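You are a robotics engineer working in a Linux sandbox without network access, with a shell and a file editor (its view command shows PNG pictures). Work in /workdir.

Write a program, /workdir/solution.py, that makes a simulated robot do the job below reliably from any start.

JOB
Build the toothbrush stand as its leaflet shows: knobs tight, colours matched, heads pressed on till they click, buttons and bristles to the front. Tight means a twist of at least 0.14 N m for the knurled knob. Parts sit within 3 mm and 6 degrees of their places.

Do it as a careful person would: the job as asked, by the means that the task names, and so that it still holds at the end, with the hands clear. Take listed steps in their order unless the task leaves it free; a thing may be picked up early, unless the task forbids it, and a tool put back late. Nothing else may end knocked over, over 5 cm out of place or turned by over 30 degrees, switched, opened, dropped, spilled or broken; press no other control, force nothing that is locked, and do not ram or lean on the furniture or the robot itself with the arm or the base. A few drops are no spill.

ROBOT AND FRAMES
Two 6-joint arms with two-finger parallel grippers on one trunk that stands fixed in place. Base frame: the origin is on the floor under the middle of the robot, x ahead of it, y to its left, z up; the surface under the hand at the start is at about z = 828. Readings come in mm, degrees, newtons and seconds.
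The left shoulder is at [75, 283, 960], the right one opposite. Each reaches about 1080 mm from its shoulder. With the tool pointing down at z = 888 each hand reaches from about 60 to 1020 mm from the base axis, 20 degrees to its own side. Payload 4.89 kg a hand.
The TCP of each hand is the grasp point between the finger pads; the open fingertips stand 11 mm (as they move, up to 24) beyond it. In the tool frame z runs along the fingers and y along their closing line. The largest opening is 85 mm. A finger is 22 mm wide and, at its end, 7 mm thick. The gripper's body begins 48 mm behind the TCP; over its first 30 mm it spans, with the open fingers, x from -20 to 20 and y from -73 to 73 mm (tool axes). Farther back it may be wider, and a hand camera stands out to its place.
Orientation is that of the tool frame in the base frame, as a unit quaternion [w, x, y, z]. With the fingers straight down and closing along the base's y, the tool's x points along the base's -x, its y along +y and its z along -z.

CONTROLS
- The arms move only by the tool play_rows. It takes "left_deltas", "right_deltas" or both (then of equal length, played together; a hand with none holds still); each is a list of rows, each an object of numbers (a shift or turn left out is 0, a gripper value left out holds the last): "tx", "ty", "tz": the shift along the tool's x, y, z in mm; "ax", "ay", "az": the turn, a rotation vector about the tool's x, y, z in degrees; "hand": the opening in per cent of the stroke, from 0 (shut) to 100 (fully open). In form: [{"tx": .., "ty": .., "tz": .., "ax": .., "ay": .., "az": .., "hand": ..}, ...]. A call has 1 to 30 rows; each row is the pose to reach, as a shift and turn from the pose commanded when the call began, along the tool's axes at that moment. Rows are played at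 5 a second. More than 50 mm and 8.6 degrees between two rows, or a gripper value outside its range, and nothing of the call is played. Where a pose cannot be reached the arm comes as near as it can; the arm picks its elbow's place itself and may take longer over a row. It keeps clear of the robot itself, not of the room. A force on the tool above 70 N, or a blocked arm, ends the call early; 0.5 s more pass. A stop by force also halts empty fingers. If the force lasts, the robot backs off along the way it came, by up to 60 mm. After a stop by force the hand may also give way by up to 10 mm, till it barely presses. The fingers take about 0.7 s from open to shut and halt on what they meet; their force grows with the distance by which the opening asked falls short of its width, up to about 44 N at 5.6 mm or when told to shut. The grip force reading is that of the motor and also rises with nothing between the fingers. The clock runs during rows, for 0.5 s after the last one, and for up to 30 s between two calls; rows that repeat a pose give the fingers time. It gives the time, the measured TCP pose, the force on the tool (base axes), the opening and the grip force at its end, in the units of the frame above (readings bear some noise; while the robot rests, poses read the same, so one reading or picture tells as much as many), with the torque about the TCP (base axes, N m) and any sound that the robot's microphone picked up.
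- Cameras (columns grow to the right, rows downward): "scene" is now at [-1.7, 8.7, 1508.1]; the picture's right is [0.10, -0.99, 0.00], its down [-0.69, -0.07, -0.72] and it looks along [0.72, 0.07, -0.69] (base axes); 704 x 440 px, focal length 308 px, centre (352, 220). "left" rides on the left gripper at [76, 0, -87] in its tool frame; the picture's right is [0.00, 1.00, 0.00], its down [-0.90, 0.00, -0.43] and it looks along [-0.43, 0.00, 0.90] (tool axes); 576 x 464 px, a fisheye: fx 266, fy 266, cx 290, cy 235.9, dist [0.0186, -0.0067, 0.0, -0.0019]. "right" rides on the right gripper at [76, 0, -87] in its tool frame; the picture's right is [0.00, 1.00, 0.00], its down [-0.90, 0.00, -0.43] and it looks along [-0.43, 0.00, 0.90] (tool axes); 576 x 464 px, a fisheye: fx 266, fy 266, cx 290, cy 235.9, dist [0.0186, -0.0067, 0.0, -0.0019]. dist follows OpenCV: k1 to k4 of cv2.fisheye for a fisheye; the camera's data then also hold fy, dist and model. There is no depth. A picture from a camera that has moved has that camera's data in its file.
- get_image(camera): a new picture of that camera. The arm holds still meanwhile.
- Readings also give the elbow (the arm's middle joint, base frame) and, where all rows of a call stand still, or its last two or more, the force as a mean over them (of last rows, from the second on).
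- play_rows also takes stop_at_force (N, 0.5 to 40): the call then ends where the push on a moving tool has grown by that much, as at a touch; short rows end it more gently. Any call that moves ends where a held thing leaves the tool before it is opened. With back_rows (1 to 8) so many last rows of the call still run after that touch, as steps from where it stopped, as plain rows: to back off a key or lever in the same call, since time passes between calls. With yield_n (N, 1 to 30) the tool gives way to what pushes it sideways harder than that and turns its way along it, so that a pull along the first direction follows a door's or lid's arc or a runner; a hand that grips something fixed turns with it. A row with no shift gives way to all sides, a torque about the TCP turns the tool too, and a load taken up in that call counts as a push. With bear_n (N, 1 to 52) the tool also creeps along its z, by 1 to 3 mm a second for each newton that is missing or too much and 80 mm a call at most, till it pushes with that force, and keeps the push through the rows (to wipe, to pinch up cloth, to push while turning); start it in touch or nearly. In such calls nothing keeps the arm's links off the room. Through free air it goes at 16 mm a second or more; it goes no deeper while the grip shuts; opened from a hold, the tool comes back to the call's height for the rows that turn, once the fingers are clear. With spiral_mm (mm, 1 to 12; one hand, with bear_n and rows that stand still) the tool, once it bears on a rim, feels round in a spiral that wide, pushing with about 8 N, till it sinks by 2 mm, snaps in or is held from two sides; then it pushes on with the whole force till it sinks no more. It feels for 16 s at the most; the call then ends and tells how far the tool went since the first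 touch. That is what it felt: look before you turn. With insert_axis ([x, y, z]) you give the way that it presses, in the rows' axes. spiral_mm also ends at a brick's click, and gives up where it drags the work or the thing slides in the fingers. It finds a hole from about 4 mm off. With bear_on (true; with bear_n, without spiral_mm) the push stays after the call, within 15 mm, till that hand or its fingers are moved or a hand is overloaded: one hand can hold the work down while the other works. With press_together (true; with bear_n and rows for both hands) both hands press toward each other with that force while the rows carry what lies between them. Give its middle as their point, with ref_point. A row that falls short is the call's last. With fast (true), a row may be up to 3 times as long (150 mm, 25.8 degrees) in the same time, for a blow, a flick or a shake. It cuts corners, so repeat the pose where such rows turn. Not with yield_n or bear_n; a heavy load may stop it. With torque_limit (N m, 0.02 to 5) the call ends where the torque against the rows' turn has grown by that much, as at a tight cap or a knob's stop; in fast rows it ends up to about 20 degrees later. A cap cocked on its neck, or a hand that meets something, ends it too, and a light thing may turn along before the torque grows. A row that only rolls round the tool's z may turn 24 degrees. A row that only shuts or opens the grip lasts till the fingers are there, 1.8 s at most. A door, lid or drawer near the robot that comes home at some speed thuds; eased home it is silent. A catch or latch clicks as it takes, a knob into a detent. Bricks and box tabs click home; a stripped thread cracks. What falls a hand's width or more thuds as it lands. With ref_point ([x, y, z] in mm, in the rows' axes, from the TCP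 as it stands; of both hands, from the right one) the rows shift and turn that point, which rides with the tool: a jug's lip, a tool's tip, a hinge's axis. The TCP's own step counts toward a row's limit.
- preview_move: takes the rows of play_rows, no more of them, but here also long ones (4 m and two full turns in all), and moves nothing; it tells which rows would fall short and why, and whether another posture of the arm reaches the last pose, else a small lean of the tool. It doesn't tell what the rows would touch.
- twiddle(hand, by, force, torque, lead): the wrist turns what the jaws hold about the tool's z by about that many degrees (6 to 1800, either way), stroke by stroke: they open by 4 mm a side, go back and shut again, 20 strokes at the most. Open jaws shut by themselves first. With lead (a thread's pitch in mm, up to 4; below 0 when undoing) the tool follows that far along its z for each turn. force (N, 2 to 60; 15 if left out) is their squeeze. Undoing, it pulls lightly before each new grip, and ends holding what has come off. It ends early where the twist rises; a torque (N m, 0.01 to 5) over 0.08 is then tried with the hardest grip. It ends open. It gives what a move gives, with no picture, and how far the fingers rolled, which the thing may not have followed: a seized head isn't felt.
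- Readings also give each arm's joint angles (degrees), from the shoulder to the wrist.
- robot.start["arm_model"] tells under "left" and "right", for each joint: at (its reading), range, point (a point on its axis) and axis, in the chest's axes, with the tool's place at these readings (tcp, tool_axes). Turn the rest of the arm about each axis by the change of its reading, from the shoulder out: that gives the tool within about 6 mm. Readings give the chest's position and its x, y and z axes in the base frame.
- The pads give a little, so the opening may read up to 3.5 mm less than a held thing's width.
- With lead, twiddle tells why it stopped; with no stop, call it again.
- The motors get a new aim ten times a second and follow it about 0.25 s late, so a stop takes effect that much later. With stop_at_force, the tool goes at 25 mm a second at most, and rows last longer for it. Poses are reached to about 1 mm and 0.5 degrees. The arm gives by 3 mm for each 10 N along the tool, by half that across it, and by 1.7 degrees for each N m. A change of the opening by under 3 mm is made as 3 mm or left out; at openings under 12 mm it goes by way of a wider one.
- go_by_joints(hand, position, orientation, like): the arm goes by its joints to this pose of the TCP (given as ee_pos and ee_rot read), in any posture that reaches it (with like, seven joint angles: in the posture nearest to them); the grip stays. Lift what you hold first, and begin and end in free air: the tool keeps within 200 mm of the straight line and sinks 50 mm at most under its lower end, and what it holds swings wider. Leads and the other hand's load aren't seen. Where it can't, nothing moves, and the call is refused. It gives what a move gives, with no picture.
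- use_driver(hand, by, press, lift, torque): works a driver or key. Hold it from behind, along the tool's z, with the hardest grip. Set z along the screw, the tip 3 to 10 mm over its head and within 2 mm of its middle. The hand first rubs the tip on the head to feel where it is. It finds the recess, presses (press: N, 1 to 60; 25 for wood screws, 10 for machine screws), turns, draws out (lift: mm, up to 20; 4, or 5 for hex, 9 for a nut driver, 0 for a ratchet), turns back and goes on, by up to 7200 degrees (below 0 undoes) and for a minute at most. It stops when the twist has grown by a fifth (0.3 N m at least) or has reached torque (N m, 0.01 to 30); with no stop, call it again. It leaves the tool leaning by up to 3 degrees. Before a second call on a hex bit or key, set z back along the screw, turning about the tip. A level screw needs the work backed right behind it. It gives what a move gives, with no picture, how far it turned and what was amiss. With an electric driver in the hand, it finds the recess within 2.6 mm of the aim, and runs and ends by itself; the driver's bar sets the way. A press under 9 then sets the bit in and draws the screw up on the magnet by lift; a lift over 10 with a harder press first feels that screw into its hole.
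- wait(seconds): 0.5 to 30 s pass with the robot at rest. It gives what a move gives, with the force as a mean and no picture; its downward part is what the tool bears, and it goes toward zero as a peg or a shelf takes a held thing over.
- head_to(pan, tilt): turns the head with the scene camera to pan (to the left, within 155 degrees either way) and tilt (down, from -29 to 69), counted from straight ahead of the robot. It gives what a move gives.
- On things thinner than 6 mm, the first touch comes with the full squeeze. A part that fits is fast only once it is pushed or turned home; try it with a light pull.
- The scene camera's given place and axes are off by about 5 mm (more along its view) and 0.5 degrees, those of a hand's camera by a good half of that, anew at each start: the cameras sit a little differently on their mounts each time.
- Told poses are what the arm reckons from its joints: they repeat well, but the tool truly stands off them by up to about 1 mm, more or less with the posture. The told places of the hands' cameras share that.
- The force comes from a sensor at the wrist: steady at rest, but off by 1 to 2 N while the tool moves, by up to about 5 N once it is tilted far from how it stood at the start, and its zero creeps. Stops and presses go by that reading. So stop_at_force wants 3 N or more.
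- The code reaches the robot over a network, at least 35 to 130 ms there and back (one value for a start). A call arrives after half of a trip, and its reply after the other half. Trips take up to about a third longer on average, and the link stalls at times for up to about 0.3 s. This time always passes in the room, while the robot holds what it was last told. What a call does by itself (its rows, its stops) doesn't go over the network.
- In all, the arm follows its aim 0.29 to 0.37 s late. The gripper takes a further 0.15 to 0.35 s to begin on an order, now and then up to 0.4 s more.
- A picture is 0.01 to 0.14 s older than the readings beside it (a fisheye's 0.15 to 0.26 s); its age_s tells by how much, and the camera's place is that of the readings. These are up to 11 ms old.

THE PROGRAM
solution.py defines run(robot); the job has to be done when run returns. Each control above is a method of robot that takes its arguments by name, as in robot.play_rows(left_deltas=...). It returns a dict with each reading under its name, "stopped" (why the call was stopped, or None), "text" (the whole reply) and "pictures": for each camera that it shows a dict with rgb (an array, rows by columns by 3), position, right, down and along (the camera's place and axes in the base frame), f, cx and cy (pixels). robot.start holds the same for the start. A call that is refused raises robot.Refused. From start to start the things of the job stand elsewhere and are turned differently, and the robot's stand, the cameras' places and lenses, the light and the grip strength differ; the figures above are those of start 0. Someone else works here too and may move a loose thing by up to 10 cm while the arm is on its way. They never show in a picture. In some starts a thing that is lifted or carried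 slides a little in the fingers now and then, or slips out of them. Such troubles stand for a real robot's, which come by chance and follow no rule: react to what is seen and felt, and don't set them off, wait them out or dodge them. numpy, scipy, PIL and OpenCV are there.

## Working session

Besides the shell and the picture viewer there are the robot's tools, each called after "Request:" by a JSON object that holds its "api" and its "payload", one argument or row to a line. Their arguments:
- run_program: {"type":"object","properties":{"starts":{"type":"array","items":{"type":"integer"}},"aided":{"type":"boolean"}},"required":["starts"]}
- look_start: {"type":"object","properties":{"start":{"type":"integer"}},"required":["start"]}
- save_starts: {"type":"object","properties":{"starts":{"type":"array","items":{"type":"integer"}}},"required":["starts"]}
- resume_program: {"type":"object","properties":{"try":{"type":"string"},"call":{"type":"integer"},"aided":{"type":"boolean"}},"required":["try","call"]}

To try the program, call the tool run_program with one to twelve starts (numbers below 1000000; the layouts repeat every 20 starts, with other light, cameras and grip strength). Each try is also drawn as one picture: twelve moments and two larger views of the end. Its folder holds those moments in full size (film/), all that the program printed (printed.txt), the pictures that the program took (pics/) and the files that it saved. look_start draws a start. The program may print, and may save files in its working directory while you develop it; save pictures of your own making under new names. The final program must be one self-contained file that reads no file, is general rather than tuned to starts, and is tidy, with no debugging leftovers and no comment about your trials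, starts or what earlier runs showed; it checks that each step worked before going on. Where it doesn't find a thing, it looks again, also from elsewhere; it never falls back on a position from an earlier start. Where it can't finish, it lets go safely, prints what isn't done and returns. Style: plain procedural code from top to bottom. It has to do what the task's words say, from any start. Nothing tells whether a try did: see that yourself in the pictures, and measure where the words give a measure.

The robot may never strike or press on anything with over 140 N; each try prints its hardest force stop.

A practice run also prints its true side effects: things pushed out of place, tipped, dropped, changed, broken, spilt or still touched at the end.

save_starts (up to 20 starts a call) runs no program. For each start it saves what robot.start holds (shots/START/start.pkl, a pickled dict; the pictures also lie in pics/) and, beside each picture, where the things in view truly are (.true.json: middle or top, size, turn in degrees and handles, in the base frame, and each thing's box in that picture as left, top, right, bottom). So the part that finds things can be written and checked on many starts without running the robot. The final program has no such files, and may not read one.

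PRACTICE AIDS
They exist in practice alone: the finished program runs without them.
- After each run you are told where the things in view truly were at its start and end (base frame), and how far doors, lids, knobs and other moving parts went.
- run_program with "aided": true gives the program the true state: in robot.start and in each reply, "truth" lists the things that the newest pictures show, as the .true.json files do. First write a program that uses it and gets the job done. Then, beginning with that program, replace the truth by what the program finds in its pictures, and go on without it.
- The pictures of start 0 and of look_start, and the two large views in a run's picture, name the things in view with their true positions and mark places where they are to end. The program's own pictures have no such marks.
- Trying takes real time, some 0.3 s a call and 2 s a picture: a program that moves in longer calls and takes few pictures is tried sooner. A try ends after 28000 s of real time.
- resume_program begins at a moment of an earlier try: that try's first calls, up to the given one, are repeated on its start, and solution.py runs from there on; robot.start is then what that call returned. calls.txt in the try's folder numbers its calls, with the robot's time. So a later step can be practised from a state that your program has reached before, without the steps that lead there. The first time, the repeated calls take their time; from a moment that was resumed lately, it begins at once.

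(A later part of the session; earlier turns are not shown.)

```bash
cd /workdir && cat src/d_see.py src/e_world.py
```

```text
# ---------------------------------------------------------------- pictures

def make_view(picture):
    axes = np.stack([picture["right"], picture["down"], picture["along"]], 1)
    rgb = picture["rgb"].astype(np.float32) / 255
    view = {"rgb": rgb, "told": (np.array(picture["position"], float), axes),
            "focal": np.array([picture["f"], picture.get("fy", picture["f"])]),
            "centre": np.array([picture["cx"], picture["cy"]]),
            "dist": picture["dist"] if picture.get("model") == "fisheye" else None,
            "free": np.ones(rgb.shape[:2], np.float32)}
    return mounted(view, np.zeros(6))


def mounted(view, error):
    """The view with its camera shifted and turned on its mount by the given error."""
    place, axes = view["told"]
    return dict(view, place=place + axes @ error[:3],
                axes=axes @ Rotation.from_rotvec(error[3:], degrees=True).as_matrix())


def project(view, points):
    local = (np.asarray(points) - view["place"]) @ view["axes"]
    if view["dist"] is None:
        scale = 1 / np.maximum(local[..., 2], 1e-3)
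    else:
        radius = np.hypot(local[..., 0], local[..., 1]) + 1e-9
        angle = np.minimum(np.arctan2(radius, local[..., 2]), 1.6)
        scale = angle * np.polyval(np.r_[view["dist"][::-1], 1], angle ** 2) / radius
    return view["centre"] + view["focal"] * local[..., :2] * scale[..., None]


def sample(view, points, layer="rgb"):
    """What the picture, or its layer of a named colour, shows at a grid (rows by columns by 3) of points."""
    if layer not in view:
        view[layer] = shade(view["rgb"], layer).astype(np.float32)
    pixels = project(view, points).astype(np.float32)
    mode = cv2.INTER_CUBIC if layer == "rgb" else cv2.INTER_LINEAR
    return cv2.remap(view[layer], pixels[..., 0], pixels[..., 1], mode)


def cover(view, centres, radii):
    """Marks the pixels that the given balls hide."""
    ranges = np.linalg.norm(centres - view["place"], axis=1)
    for pixel, radius, distance in zip(project(view, centres), radii, ranges):
        if distance > 1.5 * radius:
            size = view["focal"][0] * np.arcsin(radius / distance)
            cv2.circle(view["free"], (int(pixel[0]), int(pixel[1])), int(size + 1), 0.0, -1)


def hand_view(hand, picture):
    view = mounted(make_view(picture), state["mount"][hand])
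    view["tool"] = place, axes = measured(hand)
    rows, columns = np.indices(view["free"].shape)
    view["free"][np.hypot(columns - view["centre"][0], rows - view["centre"][1]) > 1.06 * view["focal"][0]] = 0
    balls = gripper_shape(opening_of(hand))
    balls = balls[balls[:, 0] < 40]
    cover(view, place + balls[:, :3] @ axes.T, balls[:, 3])
    return view


def look(camera):
    picture = state["robot"].get_image(camera=camera)["pictures"][camera]
    return make_view(picture) if camera == "scene" else hand_view(camera, picture)


def level_grid(centre, half_x, half_y, cell):
    """Points of a level plane; rows run along x and columns along y."""
    x, y = np.meshgrid(np.arange(-half_x, half_x + cell / 2, cell),
                       np.arange(-half_y, half_y + cell / 2, cell), indexing="ij")
    return np.stack([x, y, 0 * x], -1) + centre


def shade(rgb, name):
    """From 0 to 1: how well the pixels fit a named colour."""
    hue, saturation, value = np.moveaxis(cv2.cvtColor(np.clip(rgb, 1e-3, 1).astype(np.float32), cv2.COLOR_RGB2HSV), -1, 0)
    if name == "black":
        return np.clip((0.24 - value) / 0.08, 0, 1)
    if name == "grey":
        return np.clip((0.32 - saturation) / 0.1, 0, 1) * np.clip((value - 0.15) / 0.06, 0, 1)
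    if name == "white":
        return np.clip((0.30 - saturation) / 0.1, 0, 1) * np.clip((value - 0.40) / 0.15, 0, 1)
    middle, tolerance, least = HUES[name]
    least = least * (1 - 0.3 * np.clip((value - 0.9) / 0.08, 0, 1))  # glare bleaches colours
    return (np.clip((tolerance - np.abs(wrap(hue - middle))) / 4 + 0.5, 0, 1)
            * np.clip((saturation - least) / 0.1 + 0.5, 0, 1) * np.clip((value - 0.06) / 0.05, 0, 1))


def smooth(layer, sigma):
    return cv2.GaussianBlur(layer.astype(np.float32), (0, 0), sigma)


def match(grid, probes, yaws):
    """Finds a pattern on a level grid. A probe is (layer, along, across); returns place, yaw, mean."""
    cell = grid[1, 0, 0] - grid[0, 0, 0]
    pad = int(max(np.hypot(along, across) for _, along, across in probes) / cell) + 2
    padded = {id(layer): np.pad(layer, pad) for layer, _, _ in probes}
    rows, columns = grid.shape[:2]
    best = (None, 0.0, -np.inf)
    for yaw in yaws:
        total = np.zeros((rows, columns), np.float32)
        for layer, along, across in probes:
            i, j = np.round((along * heading(yaw) + across * heading(yaw + 90))[:2] / cell).astype(int) + pad
            total += padded[id(layer)][i:i + rows, j:j + columns]
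        if total.max() / len(probes) > best[2]:
            best = (grid.reshape(-1, 3)[total.argmax()].copy(), float(yaw), total.max() / len(probes))
    return best


# ---------------------------------------------------------------- fitting outlines
# An outline is a list of strands: (points, tangents, outward, colour inside, colour outside or None).
# Inside, "dark" stands for anything darker than what lies outside, and None for anything unlike it.

EDGE_BLEED = 0.5  # by how much a coloured shape may look swollen or shrunk


def circle(centre, radius, count, axes=np.eye(3)):
    """Points, tangents and outward directions of a circle about the third of the axes."""
    angles = np.arange(count) * 2 * np.pi / count
    outward = np.outer(np.cos(angles), axes[:, 0]) + np.outer(np.sin(angles), axes[:, 1])
    return centre + radius * outward, np.cross(axes[:, 2], outward), outward


def find_edges(view, strand, reach):
    """Looks across a strand for its edge in the picture.

    Returns the directions searched, how far off the edge lies, where it was found and where
    the strand is in sight at all.
    """
    points, tangents, outward, inside, outside = strand
    normals = unit(np.cross(tangents, points - view["place"]))
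    normals *= np.sign((normals * outward).sum(1, keepdims=True) + 1e-9)
    step = np.linalg.norm(points - view["place"], axis=1).mean() / view["focal"][0] / 4
    half = int(reach / step) + 1
    steps = np.arange(-half - 14, half + 15) * step
    grid = points[:, None] + normals[:, None] * steps[None, :, None]
    rgb = cv2.blur(sample(view, grid), (3, 1))
    tried, rows = np.arange(14, 2 * half + 15), np.arange(len(points))[:, None]
    step_over = rgb[:, tried + 5] - rgb[:, tried - 5]
    if inside in ("dark", None):
        contrast = step_over.mean(2) if inside else np.linalg.norm(step_over, axis=2)
        merit = np.ones_like(contrast)
    else:
        within = cv2.blur(shade(rgb, inside).astype(np.float32), (9, 1))
        beyond = 1 - within if outside is None else cv2.blur(shade(rgb, outside).astype(np.float32), (9, 1))
        contrast = np.linalg.norm(step_over, axis=2)
        merit = within[:, tried - 7] * beyond[:, tried + 7]
    best = ((merit * np.minimum(contrast, 0.3)) * (1 - 0.3 * np.abs(steps[tried]) / reach)).argmax(1)[:, None]
    near = best + 14 + np.arange(-9, 10)
    light = np.maximum(rgb, 0) ** 1.6  # the lens blurs light, not pixel values
    change = light[rows, best + 24] - light[rows, best + 4]
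    slope = ((light[rows, near + 1] - light[rows, near - 1]) * change).sum(2)
    weight = np.maximum(slope - 0.4 * slope.max(1, keepdims=True), 0) + 1e-9
    in_sight = sample(view, points[None], "free")[0] > 0.5
    found = in_sight & (merit[rows, best][:, 0] > 0.3) & (contrast[rows, best][:, 0] > 0.04)
    return normals, (weight * steps[near]).sum(1) / weight.sum(1), found, in_sight


def fit_outline(views, outline, at, axes, play, reaches, frame=np.eye(3)):
    """Shifts and turns a thing till outline(view, at, axes) lies on the edges in the views.

    play tells how far it may well shift along, and turn about, the axes of the frame.
    Returns its place, its axes, the share of the outline in sight that fits, and how many points do.
    """
    firmness = 1 / np.maximum(np.r_[play[:3], np.radians(play[3:]), EDGE_BLEED], 1e-4) ** 2
    total = np.zeros(7)
    for reach in reaches:
        rows, misses, pixel, sighted = [], [], [], 0
        for view in views:
            for strand in outline(view, at, axes):
                if len(strand[0]):
                    normals, offsets, found, in_sight = find_edges(view, strand, reach)
                    bleeds = np.full(len(found), strand[3] not in ("dark", None))
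                    rows.append(np.c_[normals @ frame, np.cross(strand[0] - at, normals) @ frame, bleeds][found])
                    misses.append(offsets[found])
                    pixel.append(np.linalg.norm(strand[0][found] - view["place"], axis=1) / view["focal"][0])
                    sighted += in_sight.sum()
        if sum(map(len, misses)) < 6:
            return at, axes, 0.0, 0
        rows, misses, pixel = np.concatenate(rows), np.concatenate(misses), np.concatenate(pixel)
        move = np.zeros(7)
        for scale in (1.0, 0.5, 0.3, 0.2, 0.2):
            weight = 1 / (1 + ((misses - rows @ move) / np.maximum(scale * reach, 0.4 * pixel)) ** 2) / pixel ** 2
            move = np.linalg.solve(rows.T @ (weight[:, None] * rows) + np.diag(firmness),
                                   rows.T @ (weight * misses) - firmness * total)
        total[:6] += move[:6]
        at, axes = at + frame @ move[:3], Rotation.from_rotvec(frame @ move[3:6]).as_matrix() @ axes
    fitting = int((np.abs(misses - rows @ move) < 0.25 + 0.7 * pixel).sum())
    return at, axes, fitting / sighted, fitting


def plate_outline(view, at, axes):
    """The plate's edges: of each wall the upper or the lower one, whichever borders on the background."""
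    sides = [((along, side * 24.0, 0), (1, 0, 0), (0, side, 0)) for along in range(-112, 113, 7) for side in (-1, 1)]
    sides += [((side * 120.0, across, 0), (0, 1, 0), (side, 0, 0)) for across in range(-18, 19, 3) for side in (-1, 1)]
    for along in DISCS:
        rim, tangents, outward = circle(np.array([along, 0, 0]), PLATE_HOLE, 24)
        sides += list(zip(rim, tangents, -outward))
    points, tangents, outward = np.moveaxis(np.array(sides, float), 1, 0) @ axes.T
    hidden = ((view["place"] - at - points) * outward).sum(1) < 0
    return [(at + points[which] + height * axes[:, 2], tangents[which], outward[which], colour, None)
            for which, height, colour in ((hidden, SIZE["plate"][1], "bamboo"), (~hidden, 0, "brown"))]


def stand_outline(view, at, axes):
    """The discs on the base, or the plate once it hides them."""
    if parts_of("plate", placed=True):
        return plate_outline(view, at + SIZE["spacer"][1] * axes[:, 2], axes)
    return [circle(at + along * axes[:, 0], DISC_RADIUS, 48, axes) + (colour, "grey")
            for along, colour in zip(DISCS, state["base"]["colours"])]


def limbs(view, at, axes, profile, lowest):
    """The two edges along which a turned shape bends out of sight."""
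    profile, axis, sight = np.array(profile, float), axes[:, 2], view["place"] - at
    heights = np.linspace(lowest + 2, profile[-1, 0] - 2, 20)
    radii = np.interp(heights, *profile.T)
    slopes = np.interp(heights + 0.5, *profile.T) - np.interp(heights - 0.5, *profile.T)
    aside = sight - (sight @ axis) * axis
    cosine = (radii - slopes * (heights - sight @ axis)) / (np.linalg.norm(aside) + 1e-6)
    shown = np.tile(np.abs(cosine) < 1, 2)
    heights, radii, slopes, cosine = (np.tile(row, 2)[shown, None] for row in (heights, radii, slopes, cosine))
    sides = np.repeat([-1, 1], 20)[shown, None]
    outward = cosine * unit(aside) + sides * np.sqrt(1 - cosine ** 2) * np.cross(axis, unit(aside))
    return at + heights * axis + radii * outward, axis + slopes * outward, outward


def arc(view, at, axes, height, radius, near, way=0):
    """The near or the far part of a circle round a turned shape; outward is along its axis if way is given."""
    points, tangents, outward = circle(at + height * axes[:, 2], radius, 36, axes)
    keep = (((view["place"] - points) * outward).sum(1) > 0) == near
    return points[keep], tangents[keep], (0 * outward + way * axes[:, 2] if way else outward)[keep]


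def outline_of(part):
    """The function that gives a part's outline as seen in a view."""
    kind, colour = part["kind"], part.get("colour", "teal")
    radius, height = SIZE[kind]

    def outline(view, at, axes):
        seen = view, at, axes
        if kind == "spacer":
            top = at + height * axes[:, 2]
            return [circle(top, 7.8, 32, axes) + (None, None), circle(top, 4.0, 16, axes) + ("dark", None)]
        if kind == "knob" and part.get("lost"):  # its top is a mirror, and may look like anything
            return [circle(at + height * axes[:, 2], 9.0, 36, axes) + (None, None)]
        if kind == "knob":
            return [arc(*seen, height, 9.0, False) + ("grey", None)]
        whole = kind != "handle" or part.get("held") or not upright(part)
        strands = [limbs(*seen, PROFILE[kind], 10 * (kind == "handle") if whole else 66) + (colour, None)]
        if kind == "beaker":  # from close by, its glossy sides only mirror what is around
            strands = [] if part.get("held") else strands
            strands += [arc(*seen, height, 25.3, True) + ("dark", None), arc(*seen, height, radius, False) + (colour, None),
                        arc(*seen, 0, radius, True, -1) + (None, None)]
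        if kind == "head":
            strands.append(arc(*seen, 1.8, 5.8, True, -1) + (colour, None))
        if kind == "handle":
            strands.append(arc(*seen, 129.2, 9.6, True, 1) + (colour, "grey"))
            strands.append(arc(*seen, 130.6, 9.2, False) + ("grey", None))
            if whole:
                strands.append(arc(*seen, 10.4, radius, True, -1) + ("dark", None))
        return strands

    return plate_outline if kind == "plate" else outline


# ---------------------------------------------------------------- finding the base

def spot_base(view):
    """Looks for four coloured discs in a row on grey; returns the base or None."""
    grid = level_grid((720, 20, state["table"] + BASE_THICK), 330, 480, 3.0)
    rgb, free = sample(view, grid), sample(view, grid, "free")
    colours = {name: smooth(shade(rgb, name) * free, 2) for name in COLOURS}
    coloured, grey = np.max(list(colours.values()), 0), smooth(shade(rgb, "grey") * free, 1)
    probes = [(coloured, along + dx, dy) for along in DISCS for dx, dy in ((-8, 0), (8, 0), (0, -8), (0, 8))]
    probes += [(grey, along, across) for along in (-100, -45, 0, 45, 100, 140, 180) for across in (-30, 30)]
    at, yaw, score = match(grid, probes, range(0, 360, 2))
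    base = {"at": at, "yaw": wrap(yaw)}
    spots = [np.round((at + along * heading(yaw) - grid[0, 0])[:2] / 3).astype(int) for along in DISCS]
    spots = np.clip(spots, 0, np.array(grey.shape) - 1)
    base["colours"] = [max(COLOURS, key=lambda name: colours[name][i, j]) for i, j in spots]
    return base if score > 0.6 and len(set(base["colours"])) == 4 else None


def fit_mount(hand, views):
    """Finds how the camera sits on its mount, and where the base is, from views of the discs."""
    base, error = dict(state["base"]), state["mount"][hand]
    for reaches in ((8, 4, 2), (3, 1.5)):
        seen = []
        for view in views:
            view = mounted(view, error)
            for along, colour in zip(DISCS, base["colours"]):
                centre, _, _, count = fit_outline(
                    [view], lambda view, at, axes: [circle(at, DISC_RADIUS, 48) + (colour, "grey")],
                    base["at"] + along * heading(base["yaw"]), np.eye(3), (20, 20, 10, 0, 0, 0), reaches)
                if count > 32:
                    seen.append((view, along, project(view, centre)))
        if len(seen) < 2.5 * len(views):
            return False

        def misses(q):
            pixels = [project(mounted(view, q[4:]), q[:3] + along * heading(q[3])) - pixel
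                      for view, along, pixel in seen]
            return np.r_[np.ravel(pixels), q[4:7] * 0.1, q[7:] * 1.0]

        fit = least_squares(misses, np.r_[base["at"], base["yaw"], error], loss="soft_l1", f_scale=0.3)
        base["at"], base["yaw"], error = fit.x[:3], fit.x[3], fit.x[4:]
    if np.percentile(np.abs(fit.fun), 90) > 0.7:
        return False
    state["mount"][hand] = error
    state.update(base=base, table=base["at"][2] - BASE_THICK)
    return True


# ---------------------------------------------------------------- what stands where
# A part is a dict: kind, colour, at (the middle of its foot), axes (x along the stand's row, z its
# own axis) and, as the job goes on: along (its place on the base), held (by which hand), grip,
# lost, fallen, placed (on its seat), fast (pressed home) and done.

def parts_of(kind, **having):
    return [part for part in state["parts"]
            if part["kind"] == kind and all(part.get(key, False) == value for key, value in having.items())]


def part_blocks(part):
    radius, height = SIZE[part["kind"]]
    at, axes = part["at"], part["axes"]
    if part["kind"] == "plate":
        return [block(at + axes[:, 2] * height / 2, (120, radius, height / 2), axes=axes)]
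    if part["kind"] == "handle":
        return [post(at, radius, 116, axes), post(at, 11, 130, axes), post(at, 2.5, height, axes)]
    if part["kind"] == "head":
        return [post(at, radius, height, axes), block(at + axes @ (0, -6, 61), (7, 5, 7), axes=axes)]
    return [post(at, radius, height, axes)]


def load_shape(part):
    """Balls that cover a held part, in the tool frame."""
    radius, height = SIZE[part["kind"]]
    if part["kind"] == "plate":
        points, radius = [(x, y, 4) for x in range(-115, 116, 10) for y in (-19, 0, 19)], 5.0
    else:
        points = [(0, 0, z) for z in np.linspace(0.7 * radius, height - radius, int(height / radius) + 1)]
    offset, axes = part["grip"]
    return np.c_[offset + np.array(points) @ axes.T, np.full(len(points), radius)]


def base_block():
    return block(on_base(36, -BASE_THICK / 2), (162, 45, BASE_THICK / 2), state["base"]["yaw"])


def floor_under(points):
    """The height of the counter, tray floor, base or fitted plate under the points."""
    flat = np.reshape(points, (-1, 3)) * (1, 1, 0) + UP * (state["table"] + 1)
    floor = np.full(len(flat), state["table"])
    supports = [(block(tray["at"], TRAY_HALF + (50,), tray["yaw"]), TRAY_FLOOR) for tray in state["trays"].values()]
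    supports.append((base_block(), BASE_THICK))
    if parts_of("plate", placed=True):
        supports.append((block(on_base(0), (120, 24, 50), state["base"]["yaw"]), BASE_THICK + SEAT["handle"][1]))
    for support, height in supports:
        floor[distances(flat, support[None])[0] < 0] = state["table"] + height
    return floor.reshape(np.shape(points)[:-1])


def rim_through(part):
    """The yaw of the tray's rim that the part is wedged on, or None if it stands free."""
    tray = state["trays"]["left"]
    beyond = np.abs((part["at"] - tray["at"]) @ yaw_axes(tray["yaw"]))[:2] - TRAY_HALF
    if part["kind"] == "spacer" and upright(part) and -6.5 < beyond.max() < 3:
        return tray["yaw"] + 90 * (beyond[0] > beyond[1])
    return None


def other(hand):
    return "right" if hand == "left" else "left"


BEHIND_TRAY = {"left": ((-65, 265), (235, 100, 215)), "right": ((110, 190), (190, 50, 90))}


def obstacles(without=()):
    """What the hands keep clear of: all that is known, and the room behind and beside the trays."""
    table = state["table"]
    blocks = [block((900, 0, table - 200), (520, 1500, 200))]
    if "base" in state:
        blocks += [base_block(), post(on_base(RING), 32, 5)] + [post(on_base(along), 3, ROD_HEIGHT) for along in RODS]
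        blocks += [post(on_base(along), 3, 9) for along in DISCS] + state["holders"] + state["busy"]
    for part in state["parts"]:
        if "at" in part and not part.get("held") and not any(part is left_out for left_out in without):
            blocks += part_blocks(part)
    for hand, tray in state["trays"].items():
        axes = yaw_axes(tray["yaw"])
        for centre, half in (((-128, 0), (2, 100, TRAY_RIM)), ((128, 0), (2, 100, TRAY_RIM)),
                             ((0, -98), (130, 2, TRAY_RIM)), ((0, 98), (130, 2, TRAY_RIM)),
                             ((0, 0), TRAY_HALF + (TRAY_FLOOR,)), ((0, 330), (320, 100, 215)), BEHIND_TRAY[hand]):
            blocks.append(block(tray["at"] + axes[:, :2] @ centre, half, axes=axes))
        if "room" in tray:  # this tray has two pegs and two rests for the plate; the leaflet leans back beside it
            blocks += [post(tray["at"] + axes @ (-90, across, 0), 3.5, TRAY_RIM) for across in (-55, 0)]
            blocks += [block(tray["at"] + axes @ (along, 64, 0), (5, 28, TRAY_RIM), axes=axes) for along in (-70, 70)]
            leaning = axes @ Rotation.from_euler("x", 90 - LEAFLET_LEAN, degrees=True).as_matrix()
            middle = tray["at"] + axes @ (-200 - tray["room"], -130, 0) + leaning @ (0, 148, -90)
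            blocks.append(block(middle, (200, 148, 90), axes=leaning))
    return np.array(blocks)


def park(hand):
    travel(hand, make_pose((380, 400 if hand == "left" else -400, state["table"] + 320), 0))


def use(hand):
    """Gets the other hand out of the way."""
    if state["working"] != hand:
        park(other(hand))
        state["working"] = hand


def viewpoint(hand, point, distance, yaw, tilt=0.0):
    """A free pose within reach whose tool points at the point from about that far away."""
    pose = make_pose(point, yaw, tilt)
    pose[:3] -= distance * tool_axes(pose)[:, 2]
    blocks = obstacles()
    balls = np.r_[gripper_shape(STROKE), carried(hand)]
    for height in range(0, 260, 15):
        tried = within_reach(hand, raised(pose, height), 25)
        if clearance(hand, tried, balls, blocks)[1] > 22:
            break
    return tried


def look_around(hand, point, looks):
    """Views of a point; each look is a yaw (inwards for either hand), a tilt and a distance."""
    use(hand)
    views = []
    for yaw, tilt, distance in looks:
        pose = viewpoint(hand, point, distance, yaw if hand == "left" else -yaw, tilt)
        if arm_shape(hand, pose)[0] > 0:
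            travel(hand, pose, None if len(carried(hand)) else STROKE)
            views.append(look(hand))
    if not views:
        raise Trouble("the %s hand cannot look there" % hand)
    return views
```

```bash
cd /workdir && cat src/f_find.py src/g_survey.py
```

```text
# ---------------------------------------------------------------- finding the parts

def blend(views, grid, name):
    """How well the named colour fits at the grid's points, averaged over the views that see them."""
    total, seen = 0.03, 0.1
    for view in views:
        free = sample(view, grid, "free")
        total, seen = total + sample(view, grid, name) * free, seen + free
    return smooth(total / seen, 1)


def floor_grid(centre, spread, cell):
    grid = level_grid(centre, spread, spread, cell)
    grid[..., 2] = floor_under(grid)
    return grid


def peaks(grid, score, apart, least):
    """The best few places on a grid, some way apart."""
    score, found = score.copy(), []
    while len(found) < 6 and score.max() > least:
        found.append((grid.reshape(-1, 3)[score.argmax()].copy(), score.max()))
        score[np.linalg.norm((grid - found[-1][0])[..., :2], axis=2) < apart] = -1
    return found


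def spot_tray(views, near, colour):
    """A tray of the given colour."""
    grid = level_grid(np.r_[near[:2], state["table"] + TRAY_RIM - 4], 270, 300, 3.0)
    inside = blend(views, grid, colour)
    outside = 1 - inside
    rim = [(sign * TRAY_HALF[0], across, sign, 0) for sign in (-1, 1) for across in (-80, -50, -20, 10, 30)]
    rim += [(along, -TRAY_HALF[1], 0, -1) for along in range(-105, 106, 30)]
    probes = [(layer, along + out * x, across + out * y)
              for along, across, x, y in rim for layer, out in ((inside, -7), (outside, 6))]
    at, yaw, score = match(grid, probes, range(-120, -59, 2))
    return {"at": np.r_[at[:2], state["table"]], "yaw": yaw} if score > 0.7 else None


def room_beside(views, tray):
    """How far from the tray's middle the bare counter reaches on the leaflet's side."""
    grid = level_grid(np.array([-200.0, 0, 0]), 54, 70, 2.0)[::-1]
    bare = blend(views, tray["at"] + grid @ yaw_axes(tray["yaw"]).T, "wood").mean(1)
    return -grid[np.argmax(np.r_[bare[:-1] < 0.7, True]), 0, 0] - 3


def spot_plate(views, near, spread):
    """Where the plate may be if it lies level, its foot as high as the given point."""
    grid = level_grid(near + UP * SIZE["plate"][1], spread + 130, spread + 130, 2.5)
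    wood = blend(views, grid, "bamboo")
    bare = 1 - wood
    probes = [(wood, along, across) for along in (-115, -92, -45, 0, 45, 92, 115) for across in (-19, 19)]
    probes += [(bare, along, across) for along in (-92, -30, 30, 92) for across in (-31, 31)]
    probes += [(bare, along, across) for along in (-127, 127) + DISCS for across in (-4, 4)]
    at, yaw, score = match(grid, probes, range(-180, 0, 3))
    return [(at - UP * SIZE["plate"][1], yaw_axes(yaw))] if score > 0.6 else []


def body_likeness(views, part, feet, axis):
    """How well a handle, head or beaker with its foot at each of the points fits the views."""
    profile = np.array(PROFILE[part["kind"]])
    colour = part.get("colour", "teal")
    heights = {"handle": (35, 55, 108, 122), "head": (4, 14, 26), "beaker": (8, 42, 78)}[part["kind"]]
    total, seen = 0.0, 0.3
    for view in views:
        for height in heights:
            centres = feet + height * axis
            aside = unit(np.cross(axis, centres - view["place"]))
            inner, outer = 0.5 * np.interp(height, *profile.T) * aside, (SIZE[part["kind"]][0] + 5) * aside
            fit = sum(sample(view, centres + side * inner, colour) - 0.7 * sample(view, centres + side * outer, colour)
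                      for side in (-1, 1)) / 2
            free = sample(view, centres, "free")
            total, seen = total + fit * free, seen + free
    return smooth(total / seen, 1)


def top_likeness(views, kind, feet):
    """How well the top of a spacer, knob or beaker with its foot at each of the points fits the views.

    A steel top is brighter than the tray, and less colourful than the counter.
    """
    cell = feet[1, 0, 0] - feet[0, 0, 0]
    inner, outer = {"spacer": (3.9, 7.8), "knob": (-1, 9.7), "beaker": (23.5, 28.0)}[kind]
    radii = np.linalg.norm(level_grid(np.zeros(3), round(outer + 3), round(outer + 3), cell), axis=2)
    pattern = (np.clip(outer - radii + 0.5, 0, 1) * np.clip(radii - inner + 0.5, 0, 1)).astype(np.float32)
    pattern -= pattern.mean()
    tops, total, seen = feet + UP * SIZE[kind][1], 0.01, 0.04
    for view in views:
        free, rgb = sample(view, tops, "free"), sample(view, tops)
        if kind == "beaker":
            marks = [rgb[..., 1] * sample(view, tops, "teal")]
        else:
            marks = [rgb.min(2), np.clip(0.6 - 1.2 * np.ptp(rgb, axis=2), 0, 1) ** 2]
        total, seen = total + np.sqrt(np.clip(marks, 0, 0.75)) * free, seen + free
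    scores = []
    for layer in total / seen:
        picture = np.pad(layer.astype(np.float32), len(pattern) // 2, mode="edge")
        contrast = cv2.matchTemplate(picture, pattern, cv2.TM_CCORR) / (pattern ** 2).sum()
        scores.append(cv2.matchTemplate(picture, pattern, cv2.TM_CCOEFF_NORMED) * np.clip(contrast / 0.12, 0, 1))
    return np.where(floor_under(feet) == state["table"] + TRAY_FLOOR, scores[0], np.max(scores, 0))


def ruled_out(part, at, axes):
    """Whether the part, put there, would be inside something else or where it was twice sought in vain."""
    points = at + np.outer((0.5, 0.75), axes[:, 2]) * SIZE[part["kind"]][1]
    return (distances(points, obstacles([part])).min() < -2
            or sum(np.linalg.norm(points[0] - miss) < 8 for miss in part.get("missed", ())) > 1)


def spot_upright(views, part, near, spread, perches):
    """Where the part may stand, on the floor or at any of the given heights above it; the likeliest place first."""
    kind, found = part["kind"], []
    slim = kind in ("handle", "head")
    for perch in perches:
        feet = floor_grid(near, spread + SIZE[kind][0] + 4, 2.0 if slim else 1.0) + UP * perch
        likeness = body_likeness(views, part, feet, UP) if slim else top_likeness(views, kind, feet)
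        found += peaks(feet, likeness, SIZE[kind][0] + 5, 0.25 if kind in PROFILE else 0.4)
    axes = yaw_axes(yaw_of(part) if "axes" in part else -90.0)
    return [(foot, axes) for foot, _ in sorted(found, key=lambda peak: -peak[1])]


def find_upright(views, part, near, spread, perches=(0,)):
    """Looks for the part standing near a point; notes where it is and returns whether it was found."""
    kind = part["kind"]
    if kind == "plate":
        guesses = spot_plate(views, near, spread)
        play = (8, 8, 15, 8, 8, 5) if part.get("fallen") and len(views) > 1 else (8, 8, 5, 0.3, 0.3, 5)
    else:
        guesses = spot_upright(views, part, near, spread, perches)
        play = (8, 8, 4, 6, 6, 0) if kind == "beaker" and part.get("fallen") else (8, 8, 4 * (len(perches) > 1), 0, 0, 0)
    steel, lost = kind in ("spacer", "knob"), part.get("lost")
    fits = [fit_outline(views, outline_of(dict(part, axes=axes)), at, axes, play, (3, 1.5) if steel else (8, 4, 2))
            for at, axes in guesses]
    fits = [fit for fit in fits if fit[2] > (0.52 if steel and lost else 0.4) and not ruled_out(part, *fit[:2])]
    if fits:
        at, axes, _, _ = max(fits, key=lambda fit: fit[2]) if lost else fits[0]
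        if kind != "plate" and at[2] < floor_under(at) + 3:
            at[2] = floor_under(at)
        part.update(at=at, axes=axes)
    return bool(fits)


def find_standing(views, part, near, spread):
    """Looks for the part near a point, where it may also have come to rest on a rim or on the stand."""
    if part["kind"] == "plate":
        return any(find_upright(views, part, np.r_[near[:2], state["table"] + height], spread) for height in (12, 88))
    return find_upright(views, part, near, spread, (0, 7, 14))


def streak_likeness(layers, kind, direction):
    """How well the streaky shine of a spacer or knob that lies that way fits each view's layers at each point."""
    length, half = SIZE[kind][1], {"spacer": 5.0, "knob": 7.5}[kind]
    offsets = level_grid(np.zeros(3), length // 2 + 14, length // 2 + 14, 1.0) @ yaw_axes(direction)
    along, across = np.abs(offsets[..., 0]), np.abs(offsets[..., 1])
    zones = [(along < length / 2 - 1) & (across < half) & (side * offsets[..., 1] >= 0) & (end * offsets[..., 0] >= 0)
             for side in (-1, 1) for end in (-1, 1)]
    zones.append((np.abs(along - length / 2 - 9) < 4) & (across < half))
    zones.append((along < length / 2) & (np.abs(across - half - 9) < 2))
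    c, s, _ = heading(direction)
    total, seen = 0.0, 0.3
    for slope_x, slope_y, grey, free in layers:
        crosswise, lengthwise = np.minimum(np.abs([slope_y * c - slope_x * s, slope_x * c + slope_y * s]) / 0.12, 1)
        total, seen = total + (crosswise - 1.5 * lengthwise) * grey * free, seen + free
    means = [cv2.filter2D((total / seen).astype(np.float32), -1, (zone / zone.sum()).astype(np.float32)) for zone in zones]
    return np.min(means[:4], 0) - np.maximum(np.max(means[4:], 0), 0)


def spot_lying(views, part, near, spread):
    """Where the part may lie on its side: its middle and the way its axis points."""
    kind = part["kind"]
    radius, length = SIZE[kind]
    grid = floor_grid(near, spread + length / 2, 2.0 if kind in PROFILE else 1.0) + UP * radius
    if kind not in PROFILE:
        layers = []
        for view in views:
            slopes = np.gradient(smooth(np.sqrt(np.clip(sample(view, grid).mean(2), 0, 1)), 0.6))
            layers.append((*slopes, sample(view, grid, "grey"), sample(view, grid, "free")))
        directions = np.arange(0, 180, 6 if kind == "spacer" else 10)
        scores = np.array([streak_likeness(layers, kind, direction) for direction in directions])
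        ways = directions[scores.argmax(0)].ravel()
        return [(at, ways[np.linalg.norm(grid - at, axis=2).argmin()], score)
                for at, score in peaks(grid, scores.max(0), length, 0.13)]
    heights, radii = np.array(PROFILE[kind]).T
    inside = blend(views, grid, part.get("colour", "teal"))
    outside = 1 - inside
    probes = [(outside, height - length / 2, across) for height in (-7, heights[-1] + 12) for across in (-3, 0, 3)]
    for height in np.linspace(4, heights[-1] - 4, 7):
        for side in (-1, 1):
            radius = np.interp(height, heights, radii)
            probes += [(inside, height - length / 2, side * 0.5 * radius), (outside, height - length / 2, side * (radius + 5))]
    found = []
    for _ in range(3):
        at, direction, score = match(grid, probes, range(0, 360, 6))
        if score < 0.68:
            break
        found.append((at, direction, score))
        inside[np.linalg.norm((grid - at)[..., :2], axis=2) < length / 2] = 0
    return found


def find_lying(views, part, near, spread):
    """Looks for the part lying near a point; notes where it is and returns whether it was found."""
    kind = part["kind"]
    length = SIZE[kind][1]
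    for middle, direction, _ in spot_lying(views, part, near, spread) if kind != "plate" else ():
        axes = lying_axes(direction)
        fits = [(middle - axes[:, 2] * length / 2, axes, 1.0, 0)]
        if kind in PROFILE:
            other_end = fits[0][0] + axes[:, 2] * (PROFILE[kind][-1][0] + 2), lying_axes(direction + 180)
            fits = [fit_outline(views, outline_of(dict(part, axes=axes)), *guess, (8, 8, 6, 10, 10, 10), (8, 5, 3, 1.5))
                    for guess in (fits[0][:2], other_end)]
        at, axes, share, _ = max(fits, key=lambda fit: fit[3])
        if share > 0.45 and not ruled_out(part, at, axes):
            part.update(at=at, axes=axes)
            return True
    return False


def end_darkness(views, part, height):
    """How dark the middle of one end of a part looks, from 0 to 1; middling if no view shows that end."""
    outward = part["axes"][:, 2] * (1 if height else -1)
    centre = part["at"] + height * part["axes"][:, 2]
    points = circle(centre, 0.15 * SIZE[part["kind"]][0], 8, part["axes"])[0][None]
    around = circle(centre, 0.65 * SIZE[part["kind"]][0], 16, part["axes"])[0][None]
    if part["kind"] == "beaker":
        around = circle(middle_of(part), SIZE["beaker"][0], 16, part["axes"])[0][None]
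    shares = [sample(view, points).mean() / (np.median(sample(view, around).mean(2)) + 0.02) for view in views
              if unit(view["place"] - centre) @ outward > 0.3 and sample(view, points, "free").min() > 0.5]
    return 1 - min(np.median(shares), 1) if shares else 0.3


def facing(views, part):
    """The yaw of an upright handle or head, told by its button's label or its bristles if they are seen."""
    handle = part["kind"] == "handle"
    ways = np.array([heading(angle) for angle in range(0, 360, 2)])
    heights = np.array([70, 75, 80, 97] if handle else [60, 61.5, 63])
    grid = part["at"] + heights[:, None, None] * UP + ways * (13.2 if handle else 10.0)
    total, seen = 0.0, 0.2
    for view in views:
        weight = sample(view, grid, "free") * np.clip(4 * (unit(view["place"] - grid) * ways).sum(2) - 0.6, 0, 1)
        mark = sample(view, grid, "grey") * (1 - sample(view, grid, part["colour"])) if handle else sample(view, grid, "bristle")
        total, seen = total + (mark * weight).sum(0), seen + weight.sum(0)
    share = total / seen
    score = np.mean([np.roll(share, step) for step in range(-9, 10)], 0) - np.mean(
        [np.roll(share, side * step) for step in range(14, 24) for side in (-1, 1)], 0)
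    if score.max() < 0.15:
        return yaw_of(part)
    steps = score.argmax() + np.arange(-15, 16)
    weights = np.maximum(share[steps % 180] - 0.25 * score.max(), 0)
    return wrap(2 * (weights @ steps) / weights.sum() + 90)


# ---------------------------------------------------------------- surveying

CALIBRATION_LOOKS = ((0, 0, 170), (0, -28, 140), (70, 0, 115), (100, 22, 120),
                     (0, 12, 115), (-70, 25, 120), (-120, 0, 115), (-40, -15, 125))
TRAY_LOOKS = {"left": ((0, 0, 150), (70, 0, 150), (-20, -20, 170)),
              "right": ((0, -20, 190), (40, -30, 170), (-40, -30, 170))}
SEARCH_LOOKS = ((0, -15, 200), (65, 0, 180), (-50, -20, 180))
SEAT_LOOKS = ((40, -20, 120), (-40, -20, 120))
CLOSE_LOOKS = ((135, -25, 120), (45, -25, 120), (0, 10, 110), (-45, -25, 120), (-135, -25, 120))


def find_base():
    """Finds the base roughly, with the head's camera or else with a hand's."""
    base = spot_base(make_view(state["robot"].start["pictures"]["scene"]))
    for hand, sideways in (("right", 0), ("left", 0), ("right", -200), ("left", 200)):
        if base is None:
            base = spot_base(look_around(hand, (720, sideways, state["table"]), ((0, 0, 330),))[0])
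    if base is None:
        raise Trouble("the base was not found")
    state["base"] = base


def calibrate(hand):
    """Looks at the discs from many sides to find the camera's true place on the hand."""
    for _ in range(3):
        views = look_around(hand, on_base(0), CALIBRATION_LOOKS[:1])
        state["base"] = spot_base(views[0]) or state["base"]
        if fit_mount(hand, views + look_around(hand, on_base(0), CALIBRATION_LOOKS[1:])):
            return
    raise Trouble("the base could not be measured")


def survey_tray(hand, colour, parts):
    """Finds the tray on the hand's side of the base, and the parts in it."""
    side, views, tray = 1 if hand == "left" else -1, [], None
    for aside, ahead in ((280, 0), (340, -90), (220, 90)):
        if tray is None:
            point = on_base(36) + (ahead, side * aside, 0)
            views += look_around(hand, point, ((0, -10, 270),))
            tray = spot_tray(views, point, colour)
    if tray is None:
        raise Trouble("the %s tray was not found" % hand)
    state["trays"][hand] = tray
    if hand == "left":
        tray["room"] = room_beside(views, tray)
    views = look_around(hand, tray["at"] + UP * (10 if hand == "left" else 60), TRAY_LOOKS[hand])
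    for part in parts:
        near = tray["at"] + UP * (TRAY_RIM if part["kind"] == "plate" else 0)
        part["last seen"] = near
        part["lost"] = not find_upright(views, part, near, 140)
        if part["kind"] in HOLDERS and not part["lost"]:
            state["holders"].append(post(part["at"], *HOLDERS[part["kind"]]))


def face_by_row(parts):
    """Handles and heads that stand in a row in their tray face across that row."""
    standing = [part for part in parts if "at" in part]
    tray = yaw_axes(state["trays"]["right"]["yaw"])
    slopes = []
    for first, second in itertools.combinations(standing, 2):
        along, across, _ = (first["at"] - second["at"]) @ tray
        if first["kind"] == second["kind"] and abs(across) < 0.1 * abs(along):
            slopes.append(np.degrees(np.arctan(across / along)))
    for part in standing:
        part["axes"] = tray @ yaw_axes(np.median(slopes) if slopes else 0.0)


def survey():
    """Calibrates both hands' cameras on the base and finds the trays and all the parts."""
    brushes = parts_of("handle") + parts_of("head")
    others = [part for kind in ("plate", "beaker", "spacer", "knob") for part in parts_of(kind)]
    find_base()
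    calibrate("right")
    survey_tray("right", "grey", brushes)
    face_by_row(brushes)
    calibrate("left")
    survey_tray("left", "black", others)
    for part in state["parts"]:
        if part["lost"]:
            search(part)


def nearer_hand(point):
    spare = {hand: arm_shape(hand, make_pose(np.r_[point[:2], state["table"] + 200], 0))[0] for hand in state["mount"]}
    return state["working"] if spare[state["working"]] > 60 else max(spare, key=spare.get)


def examine(part):
    """Looks at a roughly found part from all round: just where it is, which end is which, where it faces."""
    kind, middle = part["kind"], middle_of(part)
    views, blocks = look_around(nearer_hand(middle), middle, CLOSE_LOOKS), obstacles([part])
    views = [view for view in views if distances(np.linspace(view["place"], middle + 8 * UP, 60), blocks).min() > 0] or views
    if not (find_standing(views, part, middle, 25) or find_lying(views, part, middle, 25)):
        part.setdefault("missed", []).append(middle)
        return False
    if kind == "knob" or (kind == "beaker" and not upright(part)):
        foot, top = (end_darkness(views, part, height) for height in (0, SIZE[kind][1]))
        if (top > foot) == (kind == "knob"):
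            turn_over(part)
    moved = part.get("fallen") or np.linalg.norm(part["at"] - part["last seen"]) > 4
    if kind in ("handle", "head") and upright(part) and moved:
        part["axes"] = yaw_axes(facing(views, part))
    return True


def search(part):
    """Looks for a part where it was last seen, then all over the work area; returns whether it was found."""
    last = part["last seen"] = part.pop("at", part["last seen"])
    sweep = [on_base(36) + (ahead, aside, 0) for ahead in (-140, 90) for aside in (-460, -230, 0, 230, 420)]
    for point in [last] + sorted(sweep, key=lambda point: np.linalg.norm(point - last)):
        point = np.r_[point[:2], state["table"] + 40]
        try:
            views = look_around(nearer_hand(point), point, SEARCH_LOOKS)
            if any(find(views, part, point, 150) and examine(part) for find in (find_standing, find_lying)):
                part.update(lost=False, fallen=not upright(part))
                return True
        except Trouble as trouble:
            print("Looking elsewhere:", trouble)
        part.pop("at", None)
    return False


def follow_stand(views, guesses=()):
    """Measures the stand anew, from where it was and from any guesses; returns whether the views showed it."""
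    base = state["base"]
    before = base["at"], yaw_axes(base["yaw"])
    fits = [fit_outline(views, stand_outline, *guess, (8, 8, 0, 0, 0, 3), (6, 3, 1.5)) for guess in (before, *guesses)]
    at, axes, _, count = max(fits, key=lambda fit: fit[3])
    if count < 45:
        return False
    base["at"], base["yaw"] = at, bearing(axes[:, 0])
    for part in state["parts"]:
        if part.get("placed"):
            part["at"] = at + axes @ before[1].T @ (part["at"] - before[0])
            part["axes"] = axes @ before[1].T @ part["axes"]
    return True


def locate_stand(hand):
    """Looks for the stand from farther off, in case it has been moved; returns the views taken."""
    views, level = [], UP * SEAT["plate"][0]
    for yaw in (0, 50, -50):
        views += look_around(hand, on_base(36) + level + (30, 0, 0), ((yaw, -20, 170),))
        if parts_of("plate", placed=True):
            ends = heading(state["base"]["yaw"])
            guesses = [(at - level, yaw_axes(bearing(axes[:, 0] * (axes[:, 0] @ ends))))
                       for at, axes in spot_plate(views, on_base(0) + level, 110)]
        else:
            guesses = [(base["at"], yaw_axes(base["yaw"])) for base in [spot_base(views[-1])] if base]
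        if follow_stand(views, guesses):
            break
    return views
```

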